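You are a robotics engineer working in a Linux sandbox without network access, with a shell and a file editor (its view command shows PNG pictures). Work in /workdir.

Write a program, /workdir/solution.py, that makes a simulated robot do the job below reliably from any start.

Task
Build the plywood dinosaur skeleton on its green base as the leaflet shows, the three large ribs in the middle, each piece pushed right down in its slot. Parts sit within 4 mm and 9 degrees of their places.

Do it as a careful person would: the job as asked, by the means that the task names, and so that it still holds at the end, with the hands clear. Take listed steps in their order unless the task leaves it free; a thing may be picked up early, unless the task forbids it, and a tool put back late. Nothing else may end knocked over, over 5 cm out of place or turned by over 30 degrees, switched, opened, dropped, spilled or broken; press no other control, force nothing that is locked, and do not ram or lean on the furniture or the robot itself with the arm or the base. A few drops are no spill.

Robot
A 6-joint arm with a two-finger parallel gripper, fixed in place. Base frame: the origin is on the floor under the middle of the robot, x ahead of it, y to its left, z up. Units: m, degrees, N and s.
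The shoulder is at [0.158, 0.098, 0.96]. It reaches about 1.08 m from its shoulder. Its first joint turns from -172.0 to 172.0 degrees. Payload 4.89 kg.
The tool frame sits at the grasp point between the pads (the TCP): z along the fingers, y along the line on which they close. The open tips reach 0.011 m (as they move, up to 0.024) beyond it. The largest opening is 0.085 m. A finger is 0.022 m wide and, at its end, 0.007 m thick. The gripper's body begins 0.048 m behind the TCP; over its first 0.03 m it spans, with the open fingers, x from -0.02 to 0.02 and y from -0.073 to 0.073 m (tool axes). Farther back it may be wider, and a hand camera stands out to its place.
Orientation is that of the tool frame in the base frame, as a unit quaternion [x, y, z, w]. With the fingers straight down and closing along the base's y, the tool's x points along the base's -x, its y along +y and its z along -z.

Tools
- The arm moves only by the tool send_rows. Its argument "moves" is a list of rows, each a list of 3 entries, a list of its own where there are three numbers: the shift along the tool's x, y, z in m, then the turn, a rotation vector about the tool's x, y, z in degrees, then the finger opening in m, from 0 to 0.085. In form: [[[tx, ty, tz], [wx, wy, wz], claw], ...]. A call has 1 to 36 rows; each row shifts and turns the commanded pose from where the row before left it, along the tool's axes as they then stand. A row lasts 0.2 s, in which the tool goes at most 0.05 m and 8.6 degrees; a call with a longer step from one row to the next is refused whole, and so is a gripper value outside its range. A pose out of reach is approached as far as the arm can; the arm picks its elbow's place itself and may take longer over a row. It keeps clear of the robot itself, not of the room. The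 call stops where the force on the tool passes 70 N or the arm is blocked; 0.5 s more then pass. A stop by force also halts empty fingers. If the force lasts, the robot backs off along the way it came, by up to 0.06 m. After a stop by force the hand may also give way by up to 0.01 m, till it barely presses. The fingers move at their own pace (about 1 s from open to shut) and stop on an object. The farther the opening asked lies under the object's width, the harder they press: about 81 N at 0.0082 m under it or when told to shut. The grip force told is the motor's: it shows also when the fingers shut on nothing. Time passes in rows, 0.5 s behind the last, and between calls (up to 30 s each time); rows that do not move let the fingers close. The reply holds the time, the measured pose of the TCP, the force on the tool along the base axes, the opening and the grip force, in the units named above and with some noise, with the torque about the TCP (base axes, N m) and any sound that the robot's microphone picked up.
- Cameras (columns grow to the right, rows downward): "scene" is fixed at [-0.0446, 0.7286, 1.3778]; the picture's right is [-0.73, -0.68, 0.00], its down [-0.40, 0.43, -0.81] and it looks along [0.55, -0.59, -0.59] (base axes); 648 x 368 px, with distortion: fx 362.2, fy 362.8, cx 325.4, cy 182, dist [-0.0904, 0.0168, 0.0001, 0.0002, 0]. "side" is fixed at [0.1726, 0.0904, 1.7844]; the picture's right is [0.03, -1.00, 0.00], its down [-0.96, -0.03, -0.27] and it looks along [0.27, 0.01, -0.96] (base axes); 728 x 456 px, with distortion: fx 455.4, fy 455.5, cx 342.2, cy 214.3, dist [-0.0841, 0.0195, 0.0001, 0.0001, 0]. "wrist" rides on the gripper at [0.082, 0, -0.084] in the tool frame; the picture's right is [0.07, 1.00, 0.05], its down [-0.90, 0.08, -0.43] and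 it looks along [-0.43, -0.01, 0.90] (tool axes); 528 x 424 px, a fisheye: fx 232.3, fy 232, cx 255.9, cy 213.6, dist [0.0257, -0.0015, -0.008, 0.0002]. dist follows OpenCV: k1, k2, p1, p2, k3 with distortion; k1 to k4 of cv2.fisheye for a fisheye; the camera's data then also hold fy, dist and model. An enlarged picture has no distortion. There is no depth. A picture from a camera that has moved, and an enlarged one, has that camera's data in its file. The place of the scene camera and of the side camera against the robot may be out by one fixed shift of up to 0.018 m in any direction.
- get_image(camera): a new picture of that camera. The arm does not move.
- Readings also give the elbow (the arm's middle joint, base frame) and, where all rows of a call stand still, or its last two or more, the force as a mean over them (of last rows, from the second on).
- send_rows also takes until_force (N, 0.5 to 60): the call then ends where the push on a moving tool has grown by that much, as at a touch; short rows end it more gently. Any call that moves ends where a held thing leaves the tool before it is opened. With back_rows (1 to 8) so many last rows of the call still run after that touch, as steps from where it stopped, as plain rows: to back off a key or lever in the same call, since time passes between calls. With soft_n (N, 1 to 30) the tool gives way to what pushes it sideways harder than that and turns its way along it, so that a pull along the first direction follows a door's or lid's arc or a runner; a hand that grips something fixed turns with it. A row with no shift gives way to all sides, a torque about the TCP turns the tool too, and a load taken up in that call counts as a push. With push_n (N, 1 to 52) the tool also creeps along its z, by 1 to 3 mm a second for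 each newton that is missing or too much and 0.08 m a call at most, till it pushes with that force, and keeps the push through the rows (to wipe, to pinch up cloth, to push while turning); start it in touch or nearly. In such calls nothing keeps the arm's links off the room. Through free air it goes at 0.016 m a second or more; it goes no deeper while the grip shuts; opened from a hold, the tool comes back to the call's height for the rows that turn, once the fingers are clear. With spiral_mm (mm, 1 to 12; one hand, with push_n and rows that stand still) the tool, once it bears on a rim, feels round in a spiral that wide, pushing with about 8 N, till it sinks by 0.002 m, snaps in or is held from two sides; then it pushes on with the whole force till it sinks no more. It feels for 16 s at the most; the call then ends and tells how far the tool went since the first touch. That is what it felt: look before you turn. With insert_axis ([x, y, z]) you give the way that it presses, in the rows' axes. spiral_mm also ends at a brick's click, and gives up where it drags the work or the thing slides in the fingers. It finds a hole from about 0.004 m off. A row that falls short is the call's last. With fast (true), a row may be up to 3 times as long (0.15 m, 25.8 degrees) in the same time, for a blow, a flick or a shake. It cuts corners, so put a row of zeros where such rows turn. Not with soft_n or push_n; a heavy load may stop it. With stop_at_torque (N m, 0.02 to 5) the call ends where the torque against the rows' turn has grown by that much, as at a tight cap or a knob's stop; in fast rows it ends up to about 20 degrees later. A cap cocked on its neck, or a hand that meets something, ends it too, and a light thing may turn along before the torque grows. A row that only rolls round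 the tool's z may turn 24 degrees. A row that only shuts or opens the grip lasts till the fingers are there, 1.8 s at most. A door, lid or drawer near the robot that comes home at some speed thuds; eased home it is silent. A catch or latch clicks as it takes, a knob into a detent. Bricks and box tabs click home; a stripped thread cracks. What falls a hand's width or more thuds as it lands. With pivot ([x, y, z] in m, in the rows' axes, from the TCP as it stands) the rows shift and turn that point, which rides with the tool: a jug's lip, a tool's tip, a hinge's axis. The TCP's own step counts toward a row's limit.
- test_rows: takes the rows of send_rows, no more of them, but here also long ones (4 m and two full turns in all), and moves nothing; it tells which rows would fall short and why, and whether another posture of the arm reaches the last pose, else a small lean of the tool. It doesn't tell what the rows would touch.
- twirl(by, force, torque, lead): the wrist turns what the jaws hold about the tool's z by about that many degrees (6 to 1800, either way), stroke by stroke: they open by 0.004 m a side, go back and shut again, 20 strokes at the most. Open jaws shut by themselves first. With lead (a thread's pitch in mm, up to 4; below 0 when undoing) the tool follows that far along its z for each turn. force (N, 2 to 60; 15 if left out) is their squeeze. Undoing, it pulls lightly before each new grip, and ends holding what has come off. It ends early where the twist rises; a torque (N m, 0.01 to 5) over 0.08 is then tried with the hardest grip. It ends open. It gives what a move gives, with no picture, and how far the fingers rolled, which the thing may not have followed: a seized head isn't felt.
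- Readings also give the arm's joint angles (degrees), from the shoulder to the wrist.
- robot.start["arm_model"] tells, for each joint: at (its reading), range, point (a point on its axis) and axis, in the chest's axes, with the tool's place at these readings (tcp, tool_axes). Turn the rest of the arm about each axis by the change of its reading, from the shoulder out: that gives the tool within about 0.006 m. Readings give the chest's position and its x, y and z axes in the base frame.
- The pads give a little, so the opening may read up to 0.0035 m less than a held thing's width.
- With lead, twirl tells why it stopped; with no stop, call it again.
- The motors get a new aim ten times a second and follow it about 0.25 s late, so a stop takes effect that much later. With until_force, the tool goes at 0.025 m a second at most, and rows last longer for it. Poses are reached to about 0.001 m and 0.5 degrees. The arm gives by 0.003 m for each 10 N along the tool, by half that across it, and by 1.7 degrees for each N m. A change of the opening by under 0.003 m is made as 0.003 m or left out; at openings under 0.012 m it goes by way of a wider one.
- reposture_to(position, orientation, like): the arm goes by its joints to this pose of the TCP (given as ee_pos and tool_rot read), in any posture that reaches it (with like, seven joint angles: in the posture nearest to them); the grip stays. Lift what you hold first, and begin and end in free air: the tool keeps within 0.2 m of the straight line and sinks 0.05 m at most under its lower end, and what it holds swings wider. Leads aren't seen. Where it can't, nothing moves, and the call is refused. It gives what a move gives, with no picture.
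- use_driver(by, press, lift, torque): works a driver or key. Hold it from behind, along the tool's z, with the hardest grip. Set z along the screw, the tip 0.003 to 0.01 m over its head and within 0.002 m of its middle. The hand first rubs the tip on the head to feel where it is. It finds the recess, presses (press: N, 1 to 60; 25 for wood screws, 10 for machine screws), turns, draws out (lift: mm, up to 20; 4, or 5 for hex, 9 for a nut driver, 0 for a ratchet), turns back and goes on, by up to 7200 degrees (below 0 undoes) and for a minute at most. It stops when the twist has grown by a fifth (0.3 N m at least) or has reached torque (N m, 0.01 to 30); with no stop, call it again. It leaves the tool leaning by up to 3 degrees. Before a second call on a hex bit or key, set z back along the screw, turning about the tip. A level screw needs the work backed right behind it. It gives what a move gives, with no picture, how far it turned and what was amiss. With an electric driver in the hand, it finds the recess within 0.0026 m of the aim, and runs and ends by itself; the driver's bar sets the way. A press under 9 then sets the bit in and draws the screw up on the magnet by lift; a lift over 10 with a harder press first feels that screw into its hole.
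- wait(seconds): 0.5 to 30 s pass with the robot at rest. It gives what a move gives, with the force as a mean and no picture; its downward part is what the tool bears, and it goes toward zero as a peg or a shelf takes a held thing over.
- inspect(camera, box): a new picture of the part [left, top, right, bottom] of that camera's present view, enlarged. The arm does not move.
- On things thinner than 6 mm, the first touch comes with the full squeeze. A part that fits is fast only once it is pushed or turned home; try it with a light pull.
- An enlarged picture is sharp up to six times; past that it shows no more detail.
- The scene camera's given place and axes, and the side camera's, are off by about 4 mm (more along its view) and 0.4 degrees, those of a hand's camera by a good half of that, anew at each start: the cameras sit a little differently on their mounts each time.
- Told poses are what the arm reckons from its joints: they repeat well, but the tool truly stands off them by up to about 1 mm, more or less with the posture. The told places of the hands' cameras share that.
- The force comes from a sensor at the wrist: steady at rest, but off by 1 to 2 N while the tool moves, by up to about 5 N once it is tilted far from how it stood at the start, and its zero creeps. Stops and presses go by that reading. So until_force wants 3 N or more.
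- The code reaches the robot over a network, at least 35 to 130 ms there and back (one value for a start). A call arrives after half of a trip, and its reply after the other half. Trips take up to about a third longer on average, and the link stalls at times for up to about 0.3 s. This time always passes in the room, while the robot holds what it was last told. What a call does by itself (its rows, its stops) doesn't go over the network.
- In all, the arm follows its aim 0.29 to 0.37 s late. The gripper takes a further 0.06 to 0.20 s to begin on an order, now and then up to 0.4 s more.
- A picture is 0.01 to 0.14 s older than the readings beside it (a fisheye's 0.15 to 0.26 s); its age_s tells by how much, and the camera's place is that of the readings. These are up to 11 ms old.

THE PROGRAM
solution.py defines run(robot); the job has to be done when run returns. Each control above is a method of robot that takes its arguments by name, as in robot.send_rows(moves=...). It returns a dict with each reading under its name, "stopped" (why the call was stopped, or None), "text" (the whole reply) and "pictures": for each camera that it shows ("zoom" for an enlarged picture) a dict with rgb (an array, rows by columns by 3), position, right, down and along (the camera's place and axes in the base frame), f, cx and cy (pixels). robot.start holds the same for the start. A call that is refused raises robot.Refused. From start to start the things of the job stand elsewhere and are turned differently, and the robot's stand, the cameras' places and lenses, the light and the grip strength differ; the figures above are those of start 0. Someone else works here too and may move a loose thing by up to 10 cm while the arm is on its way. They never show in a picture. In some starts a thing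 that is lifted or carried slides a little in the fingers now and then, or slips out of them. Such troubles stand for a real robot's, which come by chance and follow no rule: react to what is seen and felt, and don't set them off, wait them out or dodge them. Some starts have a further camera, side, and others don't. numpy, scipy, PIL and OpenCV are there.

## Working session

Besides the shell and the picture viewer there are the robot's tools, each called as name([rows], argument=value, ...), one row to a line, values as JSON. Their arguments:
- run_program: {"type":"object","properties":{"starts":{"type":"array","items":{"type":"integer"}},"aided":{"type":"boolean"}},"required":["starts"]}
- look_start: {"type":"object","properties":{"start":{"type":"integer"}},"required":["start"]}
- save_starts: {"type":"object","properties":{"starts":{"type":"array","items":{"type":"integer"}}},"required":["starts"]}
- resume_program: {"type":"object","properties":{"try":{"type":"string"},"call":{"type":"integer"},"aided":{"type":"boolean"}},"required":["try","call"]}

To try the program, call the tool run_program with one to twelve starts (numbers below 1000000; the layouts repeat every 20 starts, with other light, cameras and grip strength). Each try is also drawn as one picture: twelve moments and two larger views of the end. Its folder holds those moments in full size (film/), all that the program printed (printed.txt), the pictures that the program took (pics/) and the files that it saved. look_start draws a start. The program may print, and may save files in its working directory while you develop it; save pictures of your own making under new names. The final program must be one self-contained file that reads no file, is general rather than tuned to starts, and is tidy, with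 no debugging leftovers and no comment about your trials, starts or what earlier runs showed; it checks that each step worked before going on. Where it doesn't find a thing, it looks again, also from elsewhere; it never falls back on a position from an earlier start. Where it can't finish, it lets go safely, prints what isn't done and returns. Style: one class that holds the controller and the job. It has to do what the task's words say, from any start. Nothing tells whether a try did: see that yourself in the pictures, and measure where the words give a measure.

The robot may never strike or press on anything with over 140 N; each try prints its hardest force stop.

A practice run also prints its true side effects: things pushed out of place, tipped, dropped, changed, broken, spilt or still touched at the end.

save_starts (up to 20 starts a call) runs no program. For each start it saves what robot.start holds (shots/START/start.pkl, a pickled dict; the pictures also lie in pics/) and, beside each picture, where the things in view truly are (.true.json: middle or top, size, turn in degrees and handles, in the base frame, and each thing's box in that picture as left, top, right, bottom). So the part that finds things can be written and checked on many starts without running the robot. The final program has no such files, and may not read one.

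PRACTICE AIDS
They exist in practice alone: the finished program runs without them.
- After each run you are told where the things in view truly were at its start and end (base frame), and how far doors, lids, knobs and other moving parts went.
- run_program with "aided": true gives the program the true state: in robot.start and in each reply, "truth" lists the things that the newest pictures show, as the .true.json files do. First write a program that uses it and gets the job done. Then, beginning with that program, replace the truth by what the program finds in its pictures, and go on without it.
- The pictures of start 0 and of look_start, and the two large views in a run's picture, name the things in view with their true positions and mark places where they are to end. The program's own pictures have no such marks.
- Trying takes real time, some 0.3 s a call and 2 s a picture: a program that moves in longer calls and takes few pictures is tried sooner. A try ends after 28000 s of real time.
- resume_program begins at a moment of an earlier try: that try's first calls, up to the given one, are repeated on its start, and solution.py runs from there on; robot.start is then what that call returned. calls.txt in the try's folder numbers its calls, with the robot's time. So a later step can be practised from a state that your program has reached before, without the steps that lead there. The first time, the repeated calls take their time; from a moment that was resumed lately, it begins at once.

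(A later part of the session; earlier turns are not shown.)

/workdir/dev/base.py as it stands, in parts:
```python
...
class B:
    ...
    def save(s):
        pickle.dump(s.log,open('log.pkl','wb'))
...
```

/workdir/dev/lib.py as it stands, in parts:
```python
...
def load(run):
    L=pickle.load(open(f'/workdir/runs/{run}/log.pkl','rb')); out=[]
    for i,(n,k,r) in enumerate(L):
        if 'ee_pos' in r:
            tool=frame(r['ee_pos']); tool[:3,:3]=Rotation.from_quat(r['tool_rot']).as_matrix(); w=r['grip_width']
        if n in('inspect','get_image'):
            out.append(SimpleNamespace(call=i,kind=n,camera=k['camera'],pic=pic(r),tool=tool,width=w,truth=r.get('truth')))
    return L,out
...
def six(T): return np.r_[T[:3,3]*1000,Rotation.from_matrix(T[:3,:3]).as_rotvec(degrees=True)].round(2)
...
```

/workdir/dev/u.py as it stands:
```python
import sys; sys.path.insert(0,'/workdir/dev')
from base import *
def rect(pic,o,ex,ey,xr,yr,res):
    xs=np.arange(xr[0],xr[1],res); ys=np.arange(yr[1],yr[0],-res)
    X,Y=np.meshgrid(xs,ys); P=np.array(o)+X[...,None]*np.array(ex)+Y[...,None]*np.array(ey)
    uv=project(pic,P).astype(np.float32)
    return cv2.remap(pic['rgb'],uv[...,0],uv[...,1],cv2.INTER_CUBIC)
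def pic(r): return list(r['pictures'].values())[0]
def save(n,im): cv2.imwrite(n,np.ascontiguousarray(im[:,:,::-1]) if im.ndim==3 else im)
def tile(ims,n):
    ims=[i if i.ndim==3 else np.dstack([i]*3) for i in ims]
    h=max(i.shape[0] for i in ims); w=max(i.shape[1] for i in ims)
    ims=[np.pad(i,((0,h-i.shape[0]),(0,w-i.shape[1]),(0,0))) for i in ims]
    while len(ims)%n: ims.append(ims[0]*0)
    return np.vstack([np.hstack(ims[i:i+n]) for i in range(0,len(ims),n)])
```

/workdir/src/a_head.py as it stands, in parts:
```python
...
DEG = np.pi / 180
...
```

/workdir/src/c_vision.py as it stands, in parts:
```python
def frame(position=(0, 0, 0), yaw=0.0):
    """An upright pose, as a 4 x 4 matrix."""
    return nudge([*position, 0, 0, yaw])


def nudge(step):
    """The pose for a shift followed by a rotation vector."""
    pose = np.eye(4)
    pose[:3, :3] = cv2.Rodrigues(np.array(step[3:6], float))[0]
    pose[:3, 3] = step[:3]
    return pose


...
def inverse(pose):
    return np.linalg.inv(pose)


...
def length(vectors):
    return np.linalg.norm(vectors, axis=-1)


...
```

run_program(starts=[4], aided=true)

```text
start 4: the program ran to its end; ended at 827 s after 554 calls; force stops 0; side effects: none; picture: runs/011_start4/film.png
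truly, at the start (base frame, m): small leg frame middle [0.384, 0.408, 0.809], turned 105.0 degrees; large leg frame middle [0.444, 0.424, 0.814], turned 105.0 degrees; large rib middle [0.714, -0.209, 0.802], turned 92.0 degrees; large rib middle [0.717, -0.308, 0.802], turned 92.0 degrees; large rib middle [0.778, -0.257, 0.802], turned 92.0 degrees; small rib middle [0.652, -0.21, 0.792], turned 92.0 degrees; small rib middle [0.654, -0.31, 0.792], turned 92.0 degrees; tail bone middle [0.589, -0.193, 0.775], turned 92.0 degrees; tail bone middle [0.591, -0.262, 0.775], turned 92.0 degrees; tail bone middle [0.593, -0.33, 0.775], turned 92.0 degrees; neck frill middle [0.324, 0.392, 0.794], turned 105.0 degrees; horn piece middle [0.28, 0.314, 0.782], turned 105.0 degrees; dinosaur skull middle [0.604, 0.119, 0.77], turned -75.0 degrees; dinosaur backbone middle [0.383, -0.068, 0.799], turned -78.0 degrees; rib holder middle [0.684, -0.259, 0.754], turned -88.0 degrees; backbone holder middle [0.383, -0.067, 0.789], turned -78.0 degrees
truly, at the end (base frame, m): small leg frame middle [0.495, 0.135, 0.808], turned 16.0 degrees; large leg frame middle [0.533, 0.004, 0.813], turned 16.0 degrees; large rib middle [0.507, 0.092, 0.848], turned 16.0 degrees; large rib middle [0.513, 0.07, 0.851], turned 16.0 degrees; large rib middle [0.52, 0.048, 0.852], turned 16.0 degrees; small rib middle [0.501, 0.114, 0.853], turned 16.0 degrees; small rib middle [0.526, 0.026, 0.862], turned 16.0 degrees; tail bone middle [0.541, -0.024, 0.859], turned 16.0 degrees; tail bone middle [0.548, -0.048, 0.848], turned 16.0 degrees; tail bone middle [0.555, -0.072, 0.835], turned 16.0 degrees; neck frill middle [0.487, 0.161, 0.868], turned 16.0 degrees; horn piece middle [0.473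, 0.21, 0.888], turned 16.0 degrees; dinosaur skull middle [0.47, 0.219, 0.857], turned -74.0 degrees; dinosaur backbone middle [0.514, 0.069, 0.84], turned -74.0 degrees; skeleton base middle [0.514, 0.07, 0.754], turned -74.0 degrees; leaflet middle [0.744, 0.123, 0.882], turned -75.0 degrees
]']
   fit tail bone 1 1 <0.3 -0.3 -0.6 | -0.3 -0.1 -0.6>
STEP neck frill 658.8
   fit neck frill 1 0.9746 <-0.4 -0.2 -0.2 | 0.2 0.4 -0.0>
  shut 0.0059 0.00622 89.3 [0.6, 0.2, 1.1]
   fit neck frill 1 0.8395 <-0.2 -0.4 -0.2 | -0.3 0.1 -0.0>
   fit base 12 0.7277 <0.9 -0.5 0.0 | 0.1 0.1 -0.3>
   fit neck frill 1 0.8636 <0.4 0.1 0.7 | 0.1 -0.5 -0.0>
   fit base 12 0.7039 <-0.3 -0.1 0.1 | 0.0 0.1 0.0>
  in False <-0.3 -0.0 -0.5 | 0.1 -0.0 -0.4> [0.4, 0.4, 2.5] []
  push <-0.2 0.0 -0.1 | 0.1 -0.1 -0.4> [-0.2, 0.5, 4.5] ['mean force: [-0.01, 0.61, 4.48]']
  push <-0.3 0.2 0.5 | 0.1 -0.0 -0.2> [-0.7, 1.0, 7.2] ['mean force: [-0.74, 0.88, 7.14]']
  push <-0.4 0.3 0.7 | 0.1 -0.0 -0.2> [-0.8, 0.9, 8.7] ['mean force: [-1.0, 0.87, 8.54]']
  push <-0.6 -0.0 0.7 | -0.1 0.1 -0.2> [-3.4, 2.1, 14.4] ['mean force: [-3.38, 2.01, 14.05]']
   fit neck frill 1 0.964 <-0.4 -0.1 0.4 | -0.3 -0.0 0.3>
STEP skull 713.2
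   fit skull 1 0.9292 <-0.4 0.4 0.2 | -0.1 -1.1 0.1>
  shut 0.0191 0.01918 91.1 [2.3, 0.3, 7.5]
   fit skull 1 0.9903 <0.9 0.2 -0.5 | -0.0 -0.8 0.3>
   fit base 13 0.1684 <-0.6 1.2 -0.4 | -0.1 0.0 0.1>
   fit skull 1 1 <-0.1 -0.1 -0.2 | -0.2 0.0 0.1>
   fit base 13 0.1641 <0.1 -0.3 -0.2 | -0.1 0.0 0.1>
  in True <0.1 -0.0 1.8 | 0.0 -0.1 -0.0> [0.3, 0.1, 0.9] []
  push <0.3 0.0 3.2 | -0.0 -0.4 -0.0> [-0.1, 0.7, 3.2] ['mean force: [0.04, 0.49, 2.71]']
  push <0.4 0.1 3.6 | 0.0 -0.5 -0.0> [-0.4, 0.9, 5.3] ['mean force: [-0.27, 0.89, 5.3]']
  push <0.5 0.1 4.0 | 0.0 -0.7 0.1> [-0.7, 1.9, 7.5] ['mean force: [-0.7, 1.52, 7.71]']
  push <0.7 0.3 4.9 | -0.3 -0.7 0.1> [-1.4, 2.6, 10.4] ['mean force: [-1.43, 2.47, 10.36]']
   fit skull 1 1 <1.5 -0.7 0.8 | 0.2 -2.7 -0.2>
STEP horn piece 768.7
   fit horn piece 1 0.9137 <0.2 -0.7 0.8 | -0.3 -0.0 -0.1>
  shut 0.0495 0.04976 86.4 [0.5, 0.4, 0.6]
   fit horn piece 1 0.642 <0.4 0.7 -0.5 | 0.2 0.1 0.1>
   fit base 14 0.3429 <-0.0 -0.2 -0.0 | -0.0 -0.0 0.1>
   fit horn piece 1 0.7534 <-0.4 -0.0 -0.2 | -0.0 0.0 0.0>
   fit base 14 0.3847 <-0.0 -0.0 0.1 | -0.0 0.0 -0.0>
  in True <-0.1 -0.1 1.5 | 0.0 -0.1 0.2> [0.0, 0.6, 1.3] []
  push <-0.0 -0.1 2.3 | 0.0 -0.3 0.3> [-0.1, 0.9, 2.8] ['mean force: [-0.14, 1.06, 2.92]']
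  push <0.7 0.1 3.3 | 0.0 -0.4 0.3> [-0.4, 1.5, 5.6] ['mean force: [-0.4, 1.64, 5.56]']
  push <1.5 0.0 4.2 | 0.0 -0.4 0.3> [-0.7, 2.2, 6.5] ['mean force: [-0.4, 2.2, 6.58]']
  push <0.8 -0.1 5.1 | -0.1 -0.3 0.2> [-0.2, 3.5, 8.5] ['mean force: [-0.32, 3.42, 8.41]']
   fit horn piece 1 0.9539 <0.2 -0.5 2.2 | 1.9 0.0 -0.0>
```

View /workdir/runs/011_start4/film.png

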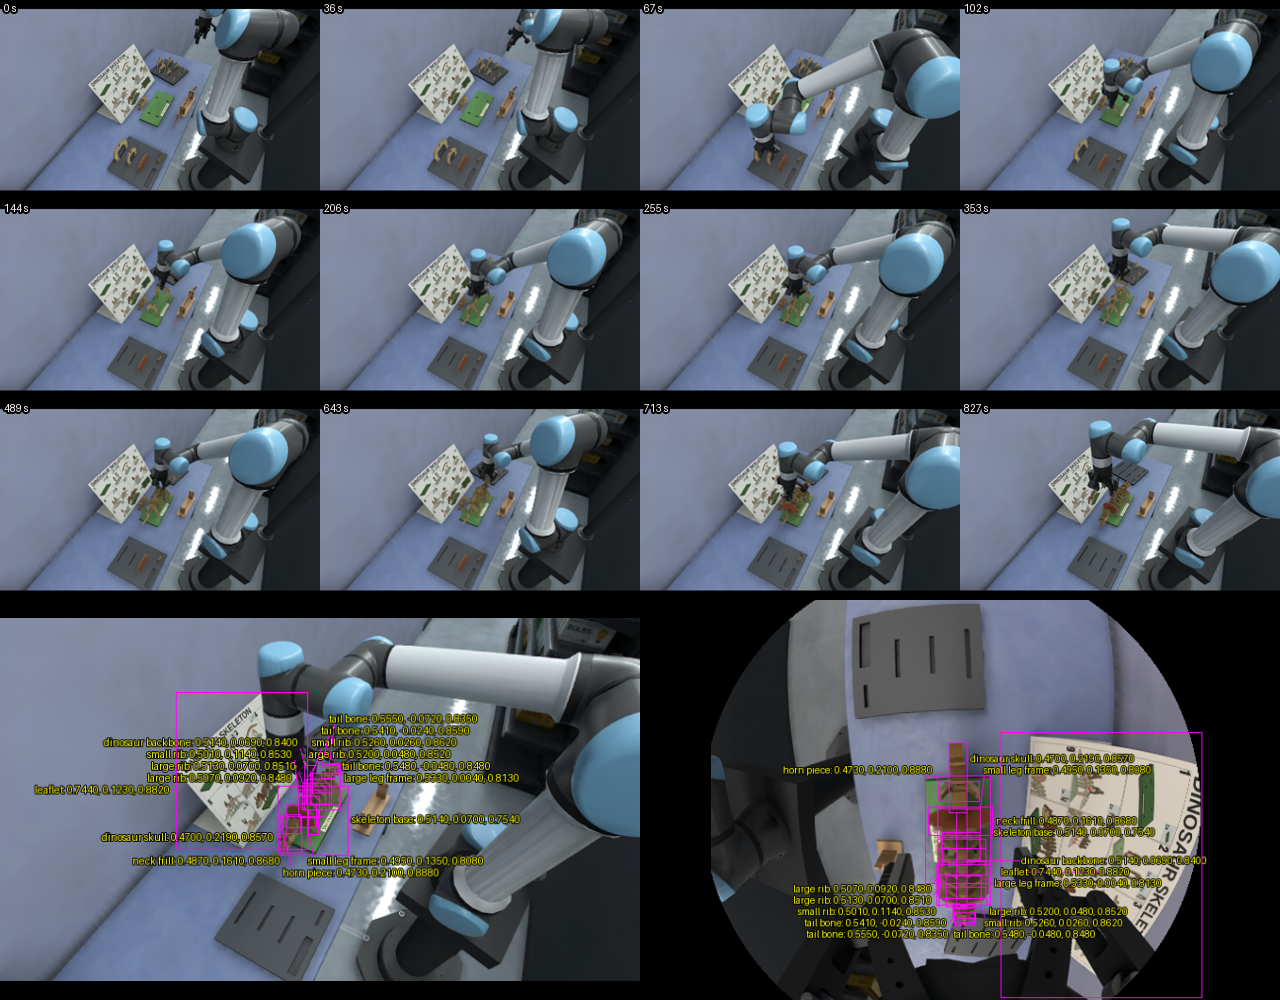

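```bash
cd /workdir; sed "s/\['mean force.*//" runs/011_start4/printed.txt | head -150; ls -la runs/011_start4
```

```text
base <513.7 69.1 746.4 | 0.0 0.0 106.0> k 1.037 corr <0.4 -1.4 -3.3 | 0.2 -0.1 -0.1> zerr 2.597
leaflet 0.444 [0.755, 0.122, 0.888] <653.6 95.4 746.4 | 0.0 0.0 14.7>
rib holder [0.853, 0.187, 0.106, 0.132] <684.9 -260.0 -0.0 | -0.0 0.1 -88.4>
leg holder [0.909, 0.166, 0.273, 0.116] <353.4 400.8 -0.1 | -0.1 0.0 -75.0>
backbone holder [0.805, 0.453, 0.365, 0.072] <383.6 -67.2 0.0 | 0.0 0.0 101.7>
table [0.834, 0.491, 0.222, 0.22] <605.1 119.0 -0.0 | -0.0 -0.0 104.6>
STEP small leg frame 47.9
   fit small leg frame 1 0.9672 <1.1 -0.0 0.2 | 0.2 -0.6 0.0>
  shut 0.0059 0.00622 90.2 [-0.1, 0.4, 0.7]
   fit small leg frame 1 0.9262 <-0.6 -0.7 -0.4 | -0.1 0.3 0.2>
   fit base 1 1 <0.3 -0.2 0.1 | -0.0 -0.0 0.0>
   fit small leg frame 1 0.9206 <-0.1 0.0 -0.2 | -0.0 0.1 -0.0>
   fit base 1 0.9958 <-0.0 -0.0 -0.1 | -0.0 -0.0 -0.0>
  in True <-0.8 -0.1 0.5 | -0.5 0.1 0.2> [0.1, -1.4, 3.6] []
  push <-0.9 -0.2 0.5 | -0.7 0.1 0.2> [0.4, -0.8, 6.9] 
  push <-0.9 0.2 0.5 | -0.4 0.2 0.2> [-2.8, -1.4, 14.0] 
  push <-0.8 -0.1 0.5 | -0.5 -0.1 0.0> [-4.2, -1.0, 18.8] 
  push <-0.7 -0.3 0.5 | -0.6 -0.3 0.0> [0.7, -0.2, 14.0] 
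   fit small leg frame 1 0.8794 <1.6 -0.3 0.2 | -0.6 -0.9 0.0>
STEP large leg frame 108.4
   fit large leg frame 1 0.9948 <0.8 0.0 0.5 | 0.2 -0.3 0.0>
  shut 0.0059 0.00622 89.5 [0.3, 0.0, 0.8]
   fit large leg frame 1 0.8917 <0.2 -0.1 0.2 | -0.2 0.1 -0.1>
   fit base 2 0.8835 <-0.1 -0.1 -0.5 | 0.0 0.0 -0.1>
   fit large leg frame 1 0.8672 <1.5 0.2 0.2 | 0.1 -1.1 -0.0>
   fit base 2 0.9035 <-0.0 -0.1 -0.1 | 0.0 0.0 0.0>
  in False <-0.1 0.3 -2.0 | 0.1 0.1 0.0> [-0.2, -0.5, 1.1] []
  push <-0.3 0.2 -2.0 | 0.1 0.2 0.0> [0.3, -0.2, 3.6] 
  push <-0.7 0.1 -1.4 | 0.0 0.4 0.0> [0.9, 0.4, 8.1] 
  push <-1.1 0.0 -1.2 | -0.0 0.8 0.0> [0.9, 0.5, 11.1] 
  push <-0.9 -0.2 -1.2 | -0.1 0.8 0.0> [1.4, 1.6, 14.0] 
   fit large leg frame 1 0.9942 <-0.7 -0.2 1.0 | 0.1 -0.1 0.2>
STEP backbone 161.6
   fit backbone 1 0.9726 <-0.5 -0.2 0.1 | -0.1 0.1 0.2>
  shut 0.0059 0.00622 89.4 [0.3, -0.6, 0.8]
   fit backbone 1 0.9688 <0.3 -0.4 -0.4 | -0.1 -0.0 0.2>
   fit base 3 0.8826 <0.9 -0.6 -0.0 | -0.0 0.1 0.2>
   fit backbone 1 0.9263 <0.1 -0.1 0.1 | 0.0 -0.3 0.0>
   fit base 3 0.8928 <-0.3 -0.2 0.3 | -0.0 0.0 -0.0>
  in False <0.2 0.2 -0.6 | -0.2 0.1 -0.4> [0.0, -0.5, 0.8] []
  push <0.3 0.2 -0.3 | -0.2 0.3 -0.4> [0.1, -0.6, 3.4] 
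  push <0.2 0.4 -0.3 | -0.2 0.2 -0.4> [-0.1, -1.0, 6.2] 
  push <0.0 0.6 -0.2 | -0.1 0.3 -0.4> [-1.2, -1.2, 11.0] 
  push <-0.2 0.6 -0.1 | -0.1 0.3 -0.4> [-2.0, -1.7, 14.1] 
   fit backbone 1 0.987 <-0.6 -0.3 0.6 | -0.1 0.3 0.2>
STEP large rib 210.6
   fit large rib 1 0.9683 <-0.4 -0.7 0.7 | 0.2 -0.1 -0.0>
  shut 0.0143 0.01451 90.7 [0.8, 0.1, 0.4]
   fit large rib 1 0.8639 <-0.0 0.3 -0.6 | 0.1 -0.2 0.0>
   fit base 4 0.907 <0.3 0.2 0.1 | -0.1 0.0 -0.0>
   fit large rib 1 0.9021 <0.2 0.1 0.4 | 0.0 -0.0 0.0>
   fit base 4 0.8621 <-0.3 -0.3 0.1 | -0.1 0.0 0.0>
  in False <0.1 0.3 -0.0 | 0.2 0.2 0.1> [0.4, 0.1, 1.2] []
  push <0.1 0.4 0.1 | 0.2 0.2 0.1> [0.0, 0.2, 3.2] 
  push <-0.0 0.4 0.1 | 0.2 0.2 0.1> [-1.1, 0.2, 8.3] 
  push <-0.3 0.6 0.2 | 0.2 0.2 0.1> [-1.1, 0.0, 10.8] 
  push <-0.5 0.8 -0.2 | 0.2 0.2 0.1> [-2.4, 0.1, 15.9] 
   fit large rib 1 0.9879 <0.0 -0.7 0.2 | -0.3 -0.2 -0.1>
STEP large rib 266.6
   fit large rib 1 0.9647 <-0.5 -0.9 0.6 | 0.2 -0.1 -0.0>
  shut 0.0143 0.01451 90.1 [0.5, -0.1, 0.9]
   fit large rib 1 0.9329 <0.2 0.3 -4.6 | 0.2 -0.3 0.5>
   fit base 5 0.9465 <-0.2 0.0 0.3 | 0.1 -0.0 -0.1>
   fit large rib 1 0.9241 <-0.5 0.1 -0.1 | -0.1 0.3 0.0>
   fit base 5 0.8747 <0.1 0.1 0.0 | 0.1 0.0 -0.0>
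  in False <-0.7 -0.4 0.3 | -0.0 0.0 -0.1> [0.2, -0.2, 1.5] []
  push <-0.7 -0.4 0.3 | -0.0 0.0 -0.1> [-0.2, 0.0, 3.8] 
  push <-0.9 -0.3 0.4 | -0.0 0.0 -0.1> [-0.5, -0.4, 8.6] 
  push <-1.0 0.0 0.4 | -0.0 0.0 -0.1> [-1.0, -0.2, 11.4] 
  push <-0.6 0.1 0.5 | -0.1 0.1 -0.1> [-1.0, -0.7, 15.6] 
   fit large rib 1 1 <0.5 -0.1 -0.1 | -0.3 0.1 0.1>
STEP large rib 322.2
   fit large rib 1 0.9644 <-0.4 -0.9 0.6 | 0.2 -0.1 -0.0>
  shut 0.0143 0.01451 90.9 [0.4, 0.4, 0.9]
   fit large rib 1 0.8605 <0.2 0.3 0.1 | 0.0 0.0 -0.0>
   fit base 6 0.9478 <0.0 -0.0 0.1 | -0.1 -0.0 0.0>
   fit large rib 1 0.9817 <0.2 -0.0 0.1 | 0.2 -0.2 -0.0>
   fit base 6 0.9025 <-0.0 -0.1 -0.3 | -0.1 -0.0 0.0>
  in False <-0.5 0.7 0.2 | -0.2 -0.1 -0.1> [-0.5, -0.5, 1.5] []
  push <-0.5 0.7 0.2 | -0.2 -0.1 -0.1> [-0.3, -0.6, 3.4] 
  push <-0.7 0.8 0.3 | -0.2 -0.1 -0.1> [-1.6, -0.6, 8.4] 
  push <-0.9 0.8 0.3 | -0.2 -0.1 -0.1> [-1.7, -0.3, 11.0] 
  push <-1.1 1.0 0.4 | -0.2 -0.1 -0.1> [-3.0, -0.3, 15.9] 
   fit large rib 1 0.9649 <-1.0 0.1 0.2 | -0.1 -0.2 0.0>
STEP small rib 379.5
   fit small rib 1 0.9914 <-0.7 -1.1 0.5 | -0.1 -0.1 -0.0>
  shut 0.0143 0.01451 90.5 [0.4, 0.0, 0.2]
   fit small rib 1 0.8077 <-0.3 0.1 -0.7 | 0.0 0.0 -0.0>
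   fit base 7 0.7923 <0.3 -0.5 0.4 | 0.2 0.0 0.0>
   fit small rib 1 0.8738 <-0.3 0.2 -0.0 | 0.1 -0.0 -0.0>
   fit base 7 0.6334 <-0.1 -0.1 -0.5 | 0.1 0.0 -0.0>
  in False <-1.1 0.3 0.1 | -0.2 0.0 0.3> [-0.3, -0.2, 1.5] []
  push <-1.1 0.3 0.2 | -0.2 0.0 0.3> [-0.3, -0.7, 3.5] 
  push <-1.2 0.4 0.2 | -0.4 0.0 0.4> [-1.3, -0.5, 8.7] 
  push <-1.3 0.3 0.3 | -0.4 0.2 0.4> [-1.5, -0.5, 11.3] 
  push <-1.5 0.5 0.4 | -0.3 0.1 0.3> [-2.9, -0.5, 16.1] 
   fit small rib 1 0.9239 <-0.3 0.3 0.0 | -0.5 0.0 -0.3>
STEP small rib 436.7
   fit small rib 1 1 <-0.4 -1.2 0.5 | -0.1 -0.1 -0.0>
  shut 0.0143 0.01451 90.6 [0.6, -0.4, 0.1]
   fit small rib 1 0.9096 <-0.2 0.6 -0.3 | 0.1 0.0 -0.1>
   fit base 8 0.8922 <-0.6 0.5 0.4 | -0.0 -0.0 -0.1>
   fit small rib 1 0.625 <-0.0 0.1 0.1 | 0.1 -0.2 -0.0>
   fit base 8 0.8433 <0.1 -0.3 0.2 | 0.0 0.0 0.1>
  in True <-0.5 0.1 1.6 | -0.1 0.2 0.2> [-0.3, -0.7, 3.8] []
  push <-0.7 0.2 1.6 | -0.1 0.2 0.2> [-0.9, -0.5, 7.9] 
  push <-1.0 0.3 1.5 | -0.1 0.2 0.2> [-1.5, -0.6, 11.0] 
  push <-0.8 0.3 1.6 | -0.2 -0.0 0.2> [-1.9, -0.9, 15.7] 
  push <-1.2 0.3 1.6 | -0.1 0.1 0.2> [-2.8, -0.8, 18.3] 
   fit small rib 1 0.971 <-0.6 -0.1 -1.5 | -0.6 -0.0 -0.2>
STEP tail bone 491
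   fit tail bone 1 0.9876 <-0.7 -0.8 0.5 | 0.3 -0.0 -0.0>
  shut 0.0436 0.04354 85.9 [0.4, 0.0, 0.8]
   fit tail bone 1 0.9737 <0.0 -0.2 0.5 | -0.1 -0.2 -0.1>
   fit base 9 0.8855 <-0.2 -0.0 -0.3 | -0.0 -0.1 0.2>
   fit tail bone 1 0.9905 <-0.3 0.0 -0.3 | 0.0 0.2 0.1>
   fit base 9 0.8634 <-0.0 -0.0 0.2 | 0.0 -0.1 -0.1>
  in True <-0.3 0.0 1.3 | 0.2 0.1 -0.2> [0.4, -0.2, 4.0] []
  push <-0.9 0.3 2.2 | 0.1 0.2 -0.1> [-0.2, -0.2, 5.6] 
  push <-0.4 0.3 2.2 | 0.2 0.3 -0.1> [0.3, -0.4, 8.6] 
  push <-0.8 0.4 2.3 | 0.1 0.4 -0.2> [-1.5, -0.7, 11.4] 
  push <-0.8 0.4 2.4 | 0.0 0.4 -0.2> [-1.4, -1.7, 16.2] 
   fit tail bone 1 1 <0.3 -0.1 -1.1 | -0.3 -0.0 -0.1>
STEP tail bone 546.3
   fit tail bone 1 0.9875 <-0.7 -0.7 0.4 | 0.3 -0.0 -0.0>
  shut 0.0436 0.04354 85.3 [0.5, 0.3, 0.7]
   fit tail bone 1 0.981 <-0.9 -0.3 -0.1 | -0.1 -0.0 0.0>
   fit base 10 0.6938 <0.0 0.3 0.2 | -0.0 -0.0 -0.0>
   fit tail bone 1 0.9815 <-0.3 0.3 -0.0 | 0.2 -0.0 0.0>
   fit base 10 0.6579 <-0.1 -0.4 -0.3 | -0.1 -0.0 0.0>
  in True <0.3 -0.2 2.1 | 0.2 0.2 -0.0> [1.0, 0.2, 2.2] []
  push <0.2 -0.1 3.4 | 0.2 0.2 -0.0> [1.0, 0.4, 2.5] 
  push <0.0 -0.5 4.6 | 0.2 0.2 -0.0> [1.1, -0.6, 3.2] 
  push <-0.4 -0.5 4.8 | 0.2 0.2 -0.0> [0.9, -1.4, 5.6] 
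  push <-0.3 -0.6 4.9 | 0.0 0.2 -0.0> [1.5, -2.0, 8.4] 
   fit tail bone 1 1 <0.8 -0.3 -0.9 | -0.2 -0.1 -0.2>
STEP tail bone 603
   fit tail bone 1 0.9808 <-0.3 -0.9 0.3 | 0.3 -0.0 0.0>
  shut 0.0436 0.04354 84.7 [0.8, 0.1, 1.1]
   fit tail bone 1 0.964 <-0.8 -0.1 0.2 | -0.1 -0.1 -0.0>
   fit base 11 0.6566 <0.0 0.0 -0.1 | -0.0 -0.0 -0.1>
   fit tail bone 1 0.9741 <0.4 0.0 0.1 | 0.1 -0.1 0.0>
   fit base 11 0.5864 <-0.0 0.4 -0.4 | 0.0 0.0 0.3>
  in True <-0.1 0.2 1.6 | -0.1 0.0 0.0> [0.7, 0.3, 1.7] []
  push <0.1 0.1 3.3 | -0.1 0.0 0.0> [0.5, 0.4, 1.7] 
  push <0.3 0.0 5.0 | -0.1 0.0 0.0> [0.6, -0.1, 1.8] 
  push <0.0 0.1 5.6 | -0.1 0.2 0.2> [0.6, 0.0, 2.6] 
  push <-0.1 0.2 6.1 | -0.1 0.4 0.0> [-0.1, -0.1, 4.8] 
   fit tail bone 1 1 <0.3 -0.3 -0.6 | -0.3 -0.1 -0.6>
STEP neck frill 658.8
total 99572
drwxr-xr-x  4 agent agent      4096 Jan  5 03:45 .
drwxr-xr-x 13 agent agent      4096 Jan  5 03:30 ..
-rw-r--r--  1 agent agent     11836 Jan  1  1970 calls.txt
drwxr-xr-x  2 agent agent      4096 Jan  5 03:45 film
-rw-r--r--  1 agent agent   1364019 Jan  1  1970 film.png
-rw-r--r--  1 agent agent 100491694 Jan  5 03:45 log.pkl
drwxr-xr-x  2 agent agent     12288 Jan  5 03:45 pics
-rw-r--r--  1 agent agent     12030 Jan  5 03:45 printed.txt
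-rw-r--r--  1 agent agent     45136 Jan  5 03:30 solution.py
```

```bash
cd /workdir/dev && cat > t4.py <<'E'
from lib import *
L,out=load('011_start4')
def T(r):
    t=frame(r['ee_pos']); t[:3,:3]=Rotation.from_quat(r['tool_rot']).as_matrix(); return t
cmd=T(L[0][2]); t0=0
for i,(n,k,r) in enumerate(L[1:],1):
    if n=='send_rows':
        for s,w,c in k['moves']: cmd=cmd@nudge([*s,*(np.array(w)*DEG)])
        if r['stopped']: cmd=T(r)
        if 140<i<215: print(i,len(k['moves']),f"{r['time']-t0:.1f}",six(inverse(cmd)@T(r)),r['force'],(r['stopped'] or '')[:60])
        t0=r['time']
print(L[160][2]['text']); print(L[160][2].keys())
E
python3 t4.py; grep -l "left the tool" ../runs/*/printed.txt; for d in ../runs/00[4-8]*; do python3 - <<E
import pickle
L=pickle.load(open('$d/log.pkl','rb'))
for i,(n,k,r) in enumerate(L):
    if 'left the tool' in (r.get('stopped') or ''):
        for j in range(i-7,i+2):
            n,k,r=L[j]; print('$d',j,n,len(k.get('moves',[])),r.get('time'),r.get('ee_pos'),r.get('grip_width'),r.get('stopped'))
E
done
```

```text
142 4 1.7 [ 0.68  0.44 -1.67  0.28  0.25  0.04] [0.0, -0.4, 1.2] 
143 3 1.4 [ 1.47  0.04 -0.9   0.45  0.03  0.25] [0.6, -0.3, 0.5] 
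144 3 1.3 [ 1.15 -0.06 -1.31  0.15  0.15 -0.11] [0.7, -0.2, 0.8] 
145 3 1.4 [ 0.92 -0.09 -1.72  0.21  0.05  0.1 ] [0.1, 0.1, 0.8] 
146 8 2.4 [ 0.62  0.07 -1.83  0.26 -0.05  0.31] [0.5, -0.7, 0.9] 
147 3 1.4 [ 0.81 -0.23 -1.35  0.31  0.19  0.06] [0.6, -0.7, 0.8] 
148 3 1.4 [ 0.99 -0.54 -0.97  0.35  0.43 -0.19] [0.3, -0.5, 0.6] 
149 3 1.3 [ 0.24 -0.36 -1.67  0.07  0.21  0.14] [0.8, -0.4, 0.8] 
150 3 1.4 [ 0.12 -0.18 -1.59  0.35  0.11  0.12] [0.7, -0.3, 0.6] 
151 2 2.0 [ 0.12 -0.18 -1.49  0.35  0.11  0.12] [0.8, 0.1, 0.4] 
152 4 1.5 [ 0.47  0.12 -1.29  0.23  0.11  0.12] [0.2, -0.2, 0.0] 
153 20 6.8 [ 1.28 -0.12 -1.26  0.15 -0.07  0.04] [0.3, 0.0, 0.3] 
157 6 2.4 [ 0.67  0.29 -1.13  0.24 -0.44 -0.09] [0.0, -0.1, 0.5] 
158 3 1.4 [ 0.77  0.52 -0.99  0.27 -0.32  0.1 ] [0.4, -0.2, 0.6] 
159 3 1.4 [ 0.44  0.42 -0.75  0.3  -0.2   0.29] [0.6, 0.2, 0.7] 
160 3 1.4 [ 0.11  0.32 -0.42  0.32 -0.08 -0.01] [0.4, 0.1, 0.4] 
164 3 2.0 [ 0.34  0.62 -0.43  0.37 -0.22  0.02] [0.1, 0.0, 0.0] 
165 3 1.4 [ 0.6   0.83 -0.55  0.43 -0.36  0.05] [0.5, 0.1, 0.1] 
166 3 1.3 [ 0.39  0.17 -0.57  0.48 -0.51  0.08] [0.6, 0.0, 0.2] 
167 3 1.4 [ 0.55  0.35 -0.57 -0.06 -0.49  0.11] [0.7, -0.3, 0.4] 
168 13 3.6 [ 0.  0.  0. -0. -0. -0.] [0.4, 0.1, 1.2] stopped in row 13: the force on the tool changed by as much 
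169 3 1.3 [-0.03  0.1  -1.4  -0.   -0.   -0.  ] [0.0, 0.2, 3.2] 
170 3 1.4 [-0.15  0.16 -2.9  -0.   -0.   -0.  ] [-1.1, 0.2, 8.3] 
171 3 1.4 [-0.4  0.3 -4.3 -0.  -0.  -0. ] [-1.1, 0.0, 10.8] 
172 3 1.4 [-0.68  0.53 -6.2  -0.   -0.   -0.  ] [-2.4, 0.1, 15.9] 
173 1 1.0 [-0.7   0.63 -6.2  -0.   -0.   -0.  ] [-2.1, 0.0, 15.9] 
174 3 1.3 [-0.22  0.04 -1.2  -0.   -0.   -0.  ] [-0.2, -0.4, 3.2] 
175 2 1.6 [-0.41 -0.02 -0.2  -0.   -0.   -0.  ] [0.6, 0.1, 0.4] 
176 5 1.8 [-0.19 -0.06  0.   -0.   -0.   -0.  ] [0.6, -0.3, -0.4] 
178 17 4.6 [-1.05  0.31 -0.59  0.25  0.05 -0.22] [0.4, 0.4, 1.0] 
180 4 1.7 [-1.29  0.56 -0.33  0.07  0.16 -0.13] [0.8, -0.1, 0.6] 
181 3 1.4 [-0.63  0.44  0.02 -0.12  0.26 -0.04] [0.7, 0.0, 0.4] 
182 3 1.4 [-1.2   0.89 -0.51 -0.31  0.37  0.04] [0.8, -0.1, 0.5] 
183 3 1.4 [-0.64  0.78 -0.16 -0.03  0.02 -0.33] [0.8, -0.5, 0.3] 
184 7 2.1 [-0.75  0.16 -0.6  -0.21  0.13 -0.25] [0.1, 0.1, 0.9] 
185 3 1.4 [-0.79 -0.37 -1.24 -0.05 -0.1  -0.16] [0.3, 0.2, 0.9] 
186 3 1.4 [-1.15  0.49 -0.59 -0.23  0.01 -0.08] [0.5, 0.1, 0.7] 
187 3 1.4 [-1.29 -0.06 -1.23 -0.42  0.12  0.01] [0.6, 0.0, 0.1] 
188 3 1.4 [-1.43 -0.39 -0.97 -0.25 -0.12 -0.36] [0.6, 0.4, 0.6] 
189 2 1.7 [-0.94  0.02 -0.97 -0.25 -0.23 -0.47] [0.5, -0.1, 0.9] 
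190 4 1.6 [-0.52  0.1  -0.88 -0.25 -0.23 -0.47] [0.3, -0.5, 0.4] 
191 20 7.0 [-0.91 -0.72 -1.54  0.09  0.19 -0.24] [0.3, -0.7, 0.5] 
195 5 2.4 [-0.69 -0.27 -1.06  0.18  0.21 -0.12] [0.5, -0.2, 0.5] 
196 3 1.3 [-0.53  0.1  -1.46  0.28  0.23 -0.  ] [0.7, -0.1, 0.6] 
197 3 1.4 [-0.54 -0.33 -1.07 -0.11  0.17 -0.3 ] [0.8, -0.7, 0.6] 
198 3 1.4 [-0.71 -1.   -1.67  0.12 -0.2  -0.02] [0.4, -0.1, 0.1] 
202 3 2.0 [-1.   -0.68 -1.2   0.13  0.06 -0.25] [0.4, -0.2, 0.3] 
203 3 1.3 [-0.91 -0.34 -1.44  0.13  0.32 -0.47] [0.4, -0.4, -0.2] 
204 3 1.4 [-0.7  -0.07 -1.67 -0.04  0.14 -0.22] [0.6, -0.4, -0.1] 
205 3 1.4 [-0.47  0.19 -1.82 -0.22 -0.04  0.04] [0.4, -0.3, 0.0] 
206 13 3.5 [-0.  0.  0. -0. -0. -0.] [0.2, -0.2, 1.5] stopped in row 13: the force on the tool changed by as much 
207 3 1.4 [ 0.  -0.  -1.5 -0.  -0.  -0. ] [-0.2, 0.0, 3.8] 
208 3 1.3 [-0.15  0.16 -2.9  -0.   -0.   -0.  ] [-0.5, -0.4, 8.6] 
209 3 1.4 [-0.33  0.42 -4.4  -0.   -0.   -0.  ] [-1.0, -0.2, 11.4] 
210 3 1.4 [ 0.15  0.56 -5.8  -0.09  0.07  0.  ] [-1.0, -0.7, 15.6] 
211 1 1.0 [ 0.25  0.59 -5.9  -0.09  0.07  0.  ] [-0.7, -0.6, 15.7] 
212 3 1.4 [ 0.19  0.06 -0.8  -0.   -0.   -0.  ] [0.6, -0.2, 3.4] 
213 2 1.3 [ 0.42  0.02 -0.01 -0.   -0.   -0.  ] [0.1, 0.4, 0.6] 
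214 5 1.8 [ 0.15  0.25  0.3  -0.   -0.   -0.  ] [0.3, -0.2, -0.3] 
time: 245.7
ee_pos: [0.5074, 0.0922, 0.9405]
tool_rot: [0.598, 0.802, -0.001, 0.003]
force: [0.4, 0.1, 0.4]
mean force: [0.6, 0.16, 0.47]
torque: [0.01, 0.05, -0.04]
grip_width: 0.0143
grasp_force: 90.4
joint angles: [-5.3, 0.1, 0.0, 121.1, 121.4, 90.3, 68.2]
elbow: [0.061, 0.0069, 1.3853]
joints allow a turn about the tool's z of: [100.0, -240.0]
chest position: [-0.0, 0.0001, 0.9599]
chest axes: [[1.0, 0.0, 0.0], [0.0, 1.0, 0.0], [0.0, 0.0, 1.0]]
dict_keys(['stopped', 'text', 'time', 'ee_pos', 'tool_rot', 'force', 'mean force', 'torque', 'grip_width', 'grasp_force', 'joint angles', 'elbow', "joints allow a turn about the tool's z of", 'chest position', 'chest axes', 'truth', 'pictures'])
../runs/005_start0/printed.txtTraceback (most recent call last):
  File "<stdin>", line 3, in <module>
ValueError: not enough values to unpack (expected 3, got 2)
Traceback (most recent call last):
  File "<stdin>", line 3, in <module>
ValueError: not enough values to unpack (expected 3, got 2)
Traceback (most recent call last):
  File "<stdin>", line 3, in <module>
ValueError: not enough values to unpack (expected 3, got 2)
Traceback (most recent call last):
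  File "<stdin>", line 3, in <module>
ValueError: not enough values to unpack (expected 3, got 2)
```

```bash
cd /workdir/dev && cat > t4.py <<'E'
from lib import *
L,out=load('011_start4')
def T(r):
    t=frame(r['ee_pos']); t[:3,:3]=Rotation.from_quat(r['tool_rot']).as_matrix(); return t
prev=T(L[0][2])
for i,(n,k,r) in enumerate(L[1:],1):
    if n=='send_rows':
        d=np.eye(4)
        for s,w,c in k['moves']: d=d@nudge([*s,*(np.array(w)*DEG)])
        if 177<i<207: print(i,len(k['moves']),six(d),six(inverse(prev@d)@T(r)))
        prev=T(r)
E
python3 t4.py; grep -B6 -A1 "left the tool" ../runs/005_start0/printed.txt | cut -c1-250| head -30; grep -n "" ../runs/005_start0/calls.txt | head -5
```

```text
178 17 [-444.08   90.38   47.02   -0.1     0.32  -75.45] [-1.06  0.5  -0.59  0.25  0.05 -0.22]
180 4 [ 2.19  0.3  25.05 -0.16 -0.23  0.26] [-0.26  0.36  0.26 -0.18  0.11  0.09]
181 3 [ 0.26 -0.36 -0.26  0.18 -0.11 -0.09] [ 0.66 -0.11  0.36 -0.18  0.11  0.09]
182 3 [-0.65  0.12 -0.36  0.18 -0.11 -0.09] [-0.56  0.45 -0.54 -0.18  0.11  0.09]
183 3 [ 0.56 -0.46  0.54  0.18 -0.11 -0.09] [ 0.56 -0.12  0.36  0.28 -0.35 -0.37]
184 7 [-0.28  0.33 34.64 -0.28  0.35  0.37] [-0.13 -0.64 -0.44 -0.18  0.11  0.09]
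185 3 [ 0.13  0.63  0.44  0.18 -0.11 -0.09] [-0.03 -0.53 -0.64  0.16 -0.23  0.09]
186 3 [ 0.04  0.54  0.64 -0.16  0.23 -0.09] [-0.37  0.86  0.66 -0.18  0.11  0.09]
187 3 [ 0.37 -0.86 -0.66  0.18 -0.11 -0.09] [-0.13 -0.54 -0.64 -0.18  0.11  0.09]
188 3 [ 0.13  0.53  0.64  0.18 -0.11 -0.09] [-0.14 -0.34  0.26  0.16 -0.23 -0.37]
189 2 [0. 0. 0. 0. 0. 0.] [ 0.49  0.42 -0.    0.   -0.11 -0.11]
190 4 [ -0.24  -0.12 -30.     0.     0.     0.  ] [ 0.29  0.21  0.1  -0.   -0.    0.  ]
191 20 [ 187.75  385.62 -120.94    0.53   -0.2    75.24] [0.21 2.85 0.25 0.38 0.01 0.24]
195 5 [ 0.34 -2.57 59.92 -0.53  0.17  0.37] [0.02 0.53 0.5  0.09 0.01 0.12]
196 3 [-0.03 -0.53 -0.5  -0.09 -0.01 -0.12] [ 0.17  0.37 -0.4   0.09  0.01  0.12]
197 3 [-0.17 -0.37  0.4  -0.09 -0.01 -0.12] [-0.01 -0.42  0.4  -0.39 -0.05 -0.29]
198 3 [ 0.01  0.42 -0.39  0.39  0.05  0.29] [-0.16 -0.66 -0.6   0.23 -0.38  0.27]
202 3 [ 0.62  0.8   0.53  0.08  0.24 -0.26] [-0.3   0.32  0.47  0.01  0.26 -0.23]
203 3 [ 0.31 -0.32 -0.46 -0.01 -0.26  0.23] [ 0.1   0.34 -0.24  0.01  0.26 -0.23]
204 3 [-0.1  -0.34  0.24 -0.01 -0.26  0.23] [ 0.22  0.27 -0.24 -0.17 -0.18  0.26]
205 3 [-0.22 -0.27  0.24  0.17  0.18 -0.26] [ 0.23  0.27 -0.14 -0.17 -0.18  0.26]
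206 13 [ 0.35 -0.34 36.16  0.17  0.18 -0.26] [-0.74 -0.42 -1.66 -0.04  0.01 -0.06]
at 145.7 [0.6771, -0.0179, 0.8469] [-0.5, 0.0, 0.8] [0.01, -0.06, 0.02] 0.0261 0.0 None []
shut 147.4 [0.6771, -0.0179, 0.8469] [-0.3, 0.0, 0.6] [0.0, -0.05, 0.02] 0.0055 78.9 None []
lift 149.5 [0.6763, -0.0176, 0.8765] [-0.7, -0.1, 0.3] [0.02, -0.09, -0.01] 0.0055 78.4 None []
{'name': 'large rib', 'centre': [0.676, -0.018, 0.995], 'size': [0.076, 0.006, 0.093], 'yaw': 130.0, 'tilt': 0, 'foot_top_z': [0.949, 1.042]}
show 155.4 [0.2197, 0.4452, 1.1528] [-0.5, -0.2, -0.4] [-0.01, -0.05, -0.01] 0.0055 78.8 None []
large rib [320, 120, 365, 242] 3.05 times; it has an f, cx and cy of its own
STOP stopped in row 13: the held thing left the tool; the commanded pose is now the measured one
put 162.7 [0.6768, -0.0185, 0.8454] [0.0, -0.1, 0.7] [0.01, -0.01, 0.02] 0.0 64.0 None []
1:1 5.3 s send_rows
2:2 7.5 s send_rows
3:3 9.6 s send_rows
4:4 11.3 s send_rows
5:5 13.4 s send_rows
```

```bash
cd /workdir/dev && cat > t4.py <<'E'
from lib import *
L,out=load('011_start4')
def T(r):
    t=frame(r['ee_pos']); t[:3,:3]=Rotation.from_quat(r['tool_rot']).as_matrix(); return t
prev=T(L[0][2]);A=[];B=[]
for i,(n,k,r) in enumerate(L[1:],1):
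    if n=='send_rows':
        d=np.eye(4)
        for s,w,c in k['moves']: d=d@nudge([*s,*(np.array(w)*DEG)])
        if len(k['moves'])==3 and abs(r['force'][2])<1.5 and length(d[:3,3])<0.002: A.append(six(inverse(prev)@T(r))); B.append((T(r)-prev)[:3,3]*1000)
        prev=T(r)
A=np.array(A);B=np.array(B)
for j in range(3): print(np.histogram(np.abs(A[:,j]),np.arange(-0.05,1.8,0.1))[0])
for j in range(3): print(np.histogram(np.abs(B[:,j]),np.arange(-0.05,1.8,0.1))[0])
for j in range(3,6): print(np.histogram(np.abs(A[:,j]),np.arange(-0.025,0.9,0.05))[0])
E
python3 t4.py
```

```text
[30 31 14 16 10 14 11  8 12 11  7  6  3  3  2  4  0  3]
[26 27 13 14 11 11 14 13 16 10 11  6  3  2  3  2  3  0]
[42 44 13  8  3  3  8  2  5 13 10 15 12  3  1  2  1  0]
[29 31 14  9  2 10 14 18 17 15 10  3  1  4  3  3  0  2]
[32 25 11  9 10 21 16 19 16  3  5  2  5  3  2  1  3  2]
[42 44 13  8  3  3  8  2  5 14  9 15 12  3  1  2  1  0]
[83  4  7  4 13 11  2 15  2 18  6  9  5  2  2  0  2  0]
[78  5  5  7 13  7  7 22  1 20  3  7  1  1  4  0  3  0]
[109   0   1   3   0   2   5   2  13   9  16  23   0   1   1   0   0   0]
```

```bash
cd /workdir/dev && cat > t4.py <<'E'
from lib import *
L,out=load('011_start4')
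for i,(n,k,r) in enumerate(L[1:],1):
    if n=='send_rows' and 177<i<206: print(i,r['ee_pos'],Rotation.from_quat(r['tool_rot']).as_euler('xyz',degrees=True).round(2),r['joint angles'])
E
python3 t4.py
```

```text
178 [0.7195, -0.3086, 0.9211] [-179.77   -0.12 -178.17] [-35.6, 36.0, 0.0, 75.0, 111.1, 90.2, -37.4]
180 [0.7175, -0.3081, 0.8958] [ 179.89    0.   -178.51] [-35.8, 37.1, 0.0, 77.2, 114.3, 89.9, -37.2]
181 [0.7166, -0.3086, 0.8957] [ 179.89    0.   -178.51] [-35.8, 37.0, 0.0, 77.3, 114.3, 89.9, -37.3]
182 [0.7178, -0.308, 0.8966] [ 179.89    0.   -178.51] [-35.8, 37.0, 0.0, 77.1, 114.1, 89.9, -37.2]
183 [0.7167, -0.3086, 0.8957] [-179.65    0.45 -178.05] [-35.8, 36.8, 0.0, 77.8, 115.1, 90.0, -37.8]
184 [0.7174, -0.3091, 0.8615] [ 179.89    0.   -178.51] [-35.8, 39.2, 0.0, 79.0, 118.2, 89.9, -37.3]
185 [0.7173, -0.309, 0.8617] [-179.77    0.34 -178.51] [-35.8, 39.0, 0.0, 79.5, 119.0, 90.0, -37.3]
186 [0.7176, -0.3076, 0.8604] [ 179.89    0.   -178.51] [-35.7, 39.2, 0.0, 79.2, 118.4, 89.9, -37.2]
187 [0.7174, -0.309, 0.8617] [ 179.89    0.   -178.51] [-35.8, 39.2, 0.0, 79.0, 118.2, 89.9, -37.3]
188 [0.7174, -0.3088, 0.8608] [-179.77    0.34 -178.05] [-35.8, 39.1, 0.0, 79.6, 119.1, 90.0, -37.8]
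189 [0.7169, -0.3084, 0.8608] [-179.76    0.45 -177.94] [-35.8, 39.0, 0.0, 79.7, 119.2, 90.0, -37.8]
190 [0.7166, -0.3082, 0.8907] [-179.76    0.45 -177.94] [-35.8, 37.1, 0.0, 78.1, 115.7, 90.0, -37.8]
191 [0.5168, 0.0719, 1.0083] [-179.72    0.78  106.58] [-7.4, -3.4, 0.0, 113.4, 110.1, 90.9, 66.0]
195 [0.5147, 0.0708, 0.9479] [179.84   0.6  106.1 ] [-7.8, -0.1, 0.0, 120.0, 120.4, 90.5, 66.1]
196 [0.5145, 0.0709, 0.9488] [179.84   0.6  106.1 ] [-7.8, -0.2, 0.0, 120.0, 120.2, 90.5, 66.1]
197 [0.5138, 0.0705, 0.948] [179.36   0.67 106.51] [-7.9, -0.4, 0.0, 120.5, 120.9, 90.4, 65.6]
198 [0.5136, 0.0703, 0.949] [179.97   0.99 105.94] [-7.7, -0.3, 0.0, 120.1, 120.3, 90.8, 66.4]
202 [0.5146, 0.0709, 0.948] [-179.93    0.48  106.42] [-7.8, 0.0, 0.0, 119.8, 120.0, 90.5, 65.8]
203 [0.5145, 0.0713, 0.9487] [-179.93    0.48  106.42] [-7.7, 0.0, 0.0, 119.8, 119.9, 90.5, 65.8]
204 [0.5144, 0.0714, 0.9487] [179.88   0.92 105.94] [-7.6, -0.2, 0.0, 120.0, 120.4, 90.8, 66.5]
205 [0.5144, 0.0714, 0.9486] [179.88   0.92 105.94] [-7.6, -0.2, 0.0, 120.0, 120.4, 90.8, 66.5]
```

```bash
cd /workdir/dev && cat > t5.py <<'E'
from lib import *
L,out=load('011_start4')
idx=[i for i,o in enumerate(out) if o.camera=='scene' and o.kind=='inspect']
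ims=[]
for j in (1,3,5,23,25,27):
    ims.append(cv2.resize(out[idx[j]-1].pic['rgb'],(300,300),interpolation=cv2.INTER_AREA))
for j in (1,3,5,23,25,27):
    im=out[idx[j]].pic['rgb']; print(im.shape,out[idx[j]].pic['f'],out[idx[j]-1].pic['rgb'].shape,out[idx[j]-1].pic['f'])
    ims.append(cv2.resize(im,(300,300),interpolation=cv2.INTER_AREA))
save('a.png',tile(ims,6))
for s in range(40):
    st=pickle.load(open(f'../shots/{s}/start.pkl','rb')); p=st['pictures']
    if s<22: print(s,np.round(p['scene']['position'],2),np.round(p['scene']['along'],2),round(p['scene']['f']),np.round(p['side']['position'],2) if 'side' in p else '')
E
python3 t5.py
```

```text
(372, 648, 3) 1768.8 (528, 528, 3) 440.7
(372, 648, 3) 1716.2 (528, 528, 3) 394.6
(372, 648, 3) 832.8 (528, 528, 3) 199.9
(372, 648, 3) 1716.2 (528, 528, 3) 416.7
(372, 648, 3) 1575.4 (528, 528, 3) 385.6
(372, 648, 3) 1942.1 (528, 528, 3) 472.6
0 [-0.04  0.73  1.38] [ 0.55 -0.59 -0.59] 362 [0.17 0.09 1.78]
1 [ 0.52 -0.36  1.37] [-0.11  0.83 -0.54] 414 [0.68 0.28 1.77]
2 [-0.14  0.51  1.59] [ 0.54 -0.21 -0.82] 362 [0.24 0.08 1.76]
3 [-0.2   0.41  1.53] [ 0.7  -0.12 -0.7 ] 388 [ 0.28 -0.29  2.05]
4 [0.09 0.53 1.6 ] [ 0.43 -0.48 -0.77] 325 [0.03 0.09 2.11]
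5 [ 0.73 -0.32  1.4 ] [-0.23  0.78 -0.58] 363 [0.07 0.45 1.79]
6 [0.03 0.57 1.51] [ 0.57 -0.46 -0.68] 354 [ 0.25 -0.13  2.2 ]
7 [-0.3   0.47  1.53] [ 0.72 -0.05 -0.69] 404 [0.29 0.47 1.83]
8 [-0.25  0.51  1.45] [ 0.79 -0.18 -0.59] 438 [0.38 0.05 1.81]
9 [-0.23  0.64  1.61] [ 0.56 -0.32 -0.76] 333 [0.65 0.37 1.88]
10 [-0.39  0.55  1.45] [ 0.78 -0.11 -0.61] 404 [0.24 0.22 1.79]
11 [ 0.39 -0.63  1.36] [ 0.17  0.8  -0.58] 446 [0.14 0.3  1.76]
12 [-0.26  0.35  1.6 ] [ 0.69  0.04 -0.72] 463 [0.38 0.33 1.85]
13 [ 0.48 -0.35  1.45] [-0.07  0.77 -0.63] 393 [0.06 0.37 1.78]
14 [ 0.61 -0.71  1.51] [-0.15  0.84 -0.53] 448 [0.02 0.24 2.1 ]
15 [-0.7   0.78  1.69] [ 0.76 -0.22 -0.61] 475 [0.27 0.24 1.84]
16 [ 0.06 -0.96  1.53] [ 0.37  0.76 -0.53] 470 [0.13 0.04 2.14]
17 [ 0.35 -0.6   1.42] [ 0.21  0.74 -0.63] 409 [0.08 0.09 2.11]
18 [0.96 0.04 1.68] [-0.48  0.17 -0.86] 324 [ 0.21 -0.01  2.16]
19 [-0.16  0.68  1.48] [ 0.64 -0.39 -0.66] 378 [0.16 0.1  1.77]
20 [ 0.36 -0.57  1.93] [ 0.06  0.55 -0.84] 445 [0.55 0.06 1.8 ]
21 [ 0.44 -0.53  1.76] [ 0.02  0.71 -0.7 ] 470 [0.07 0.07 2.11]
```

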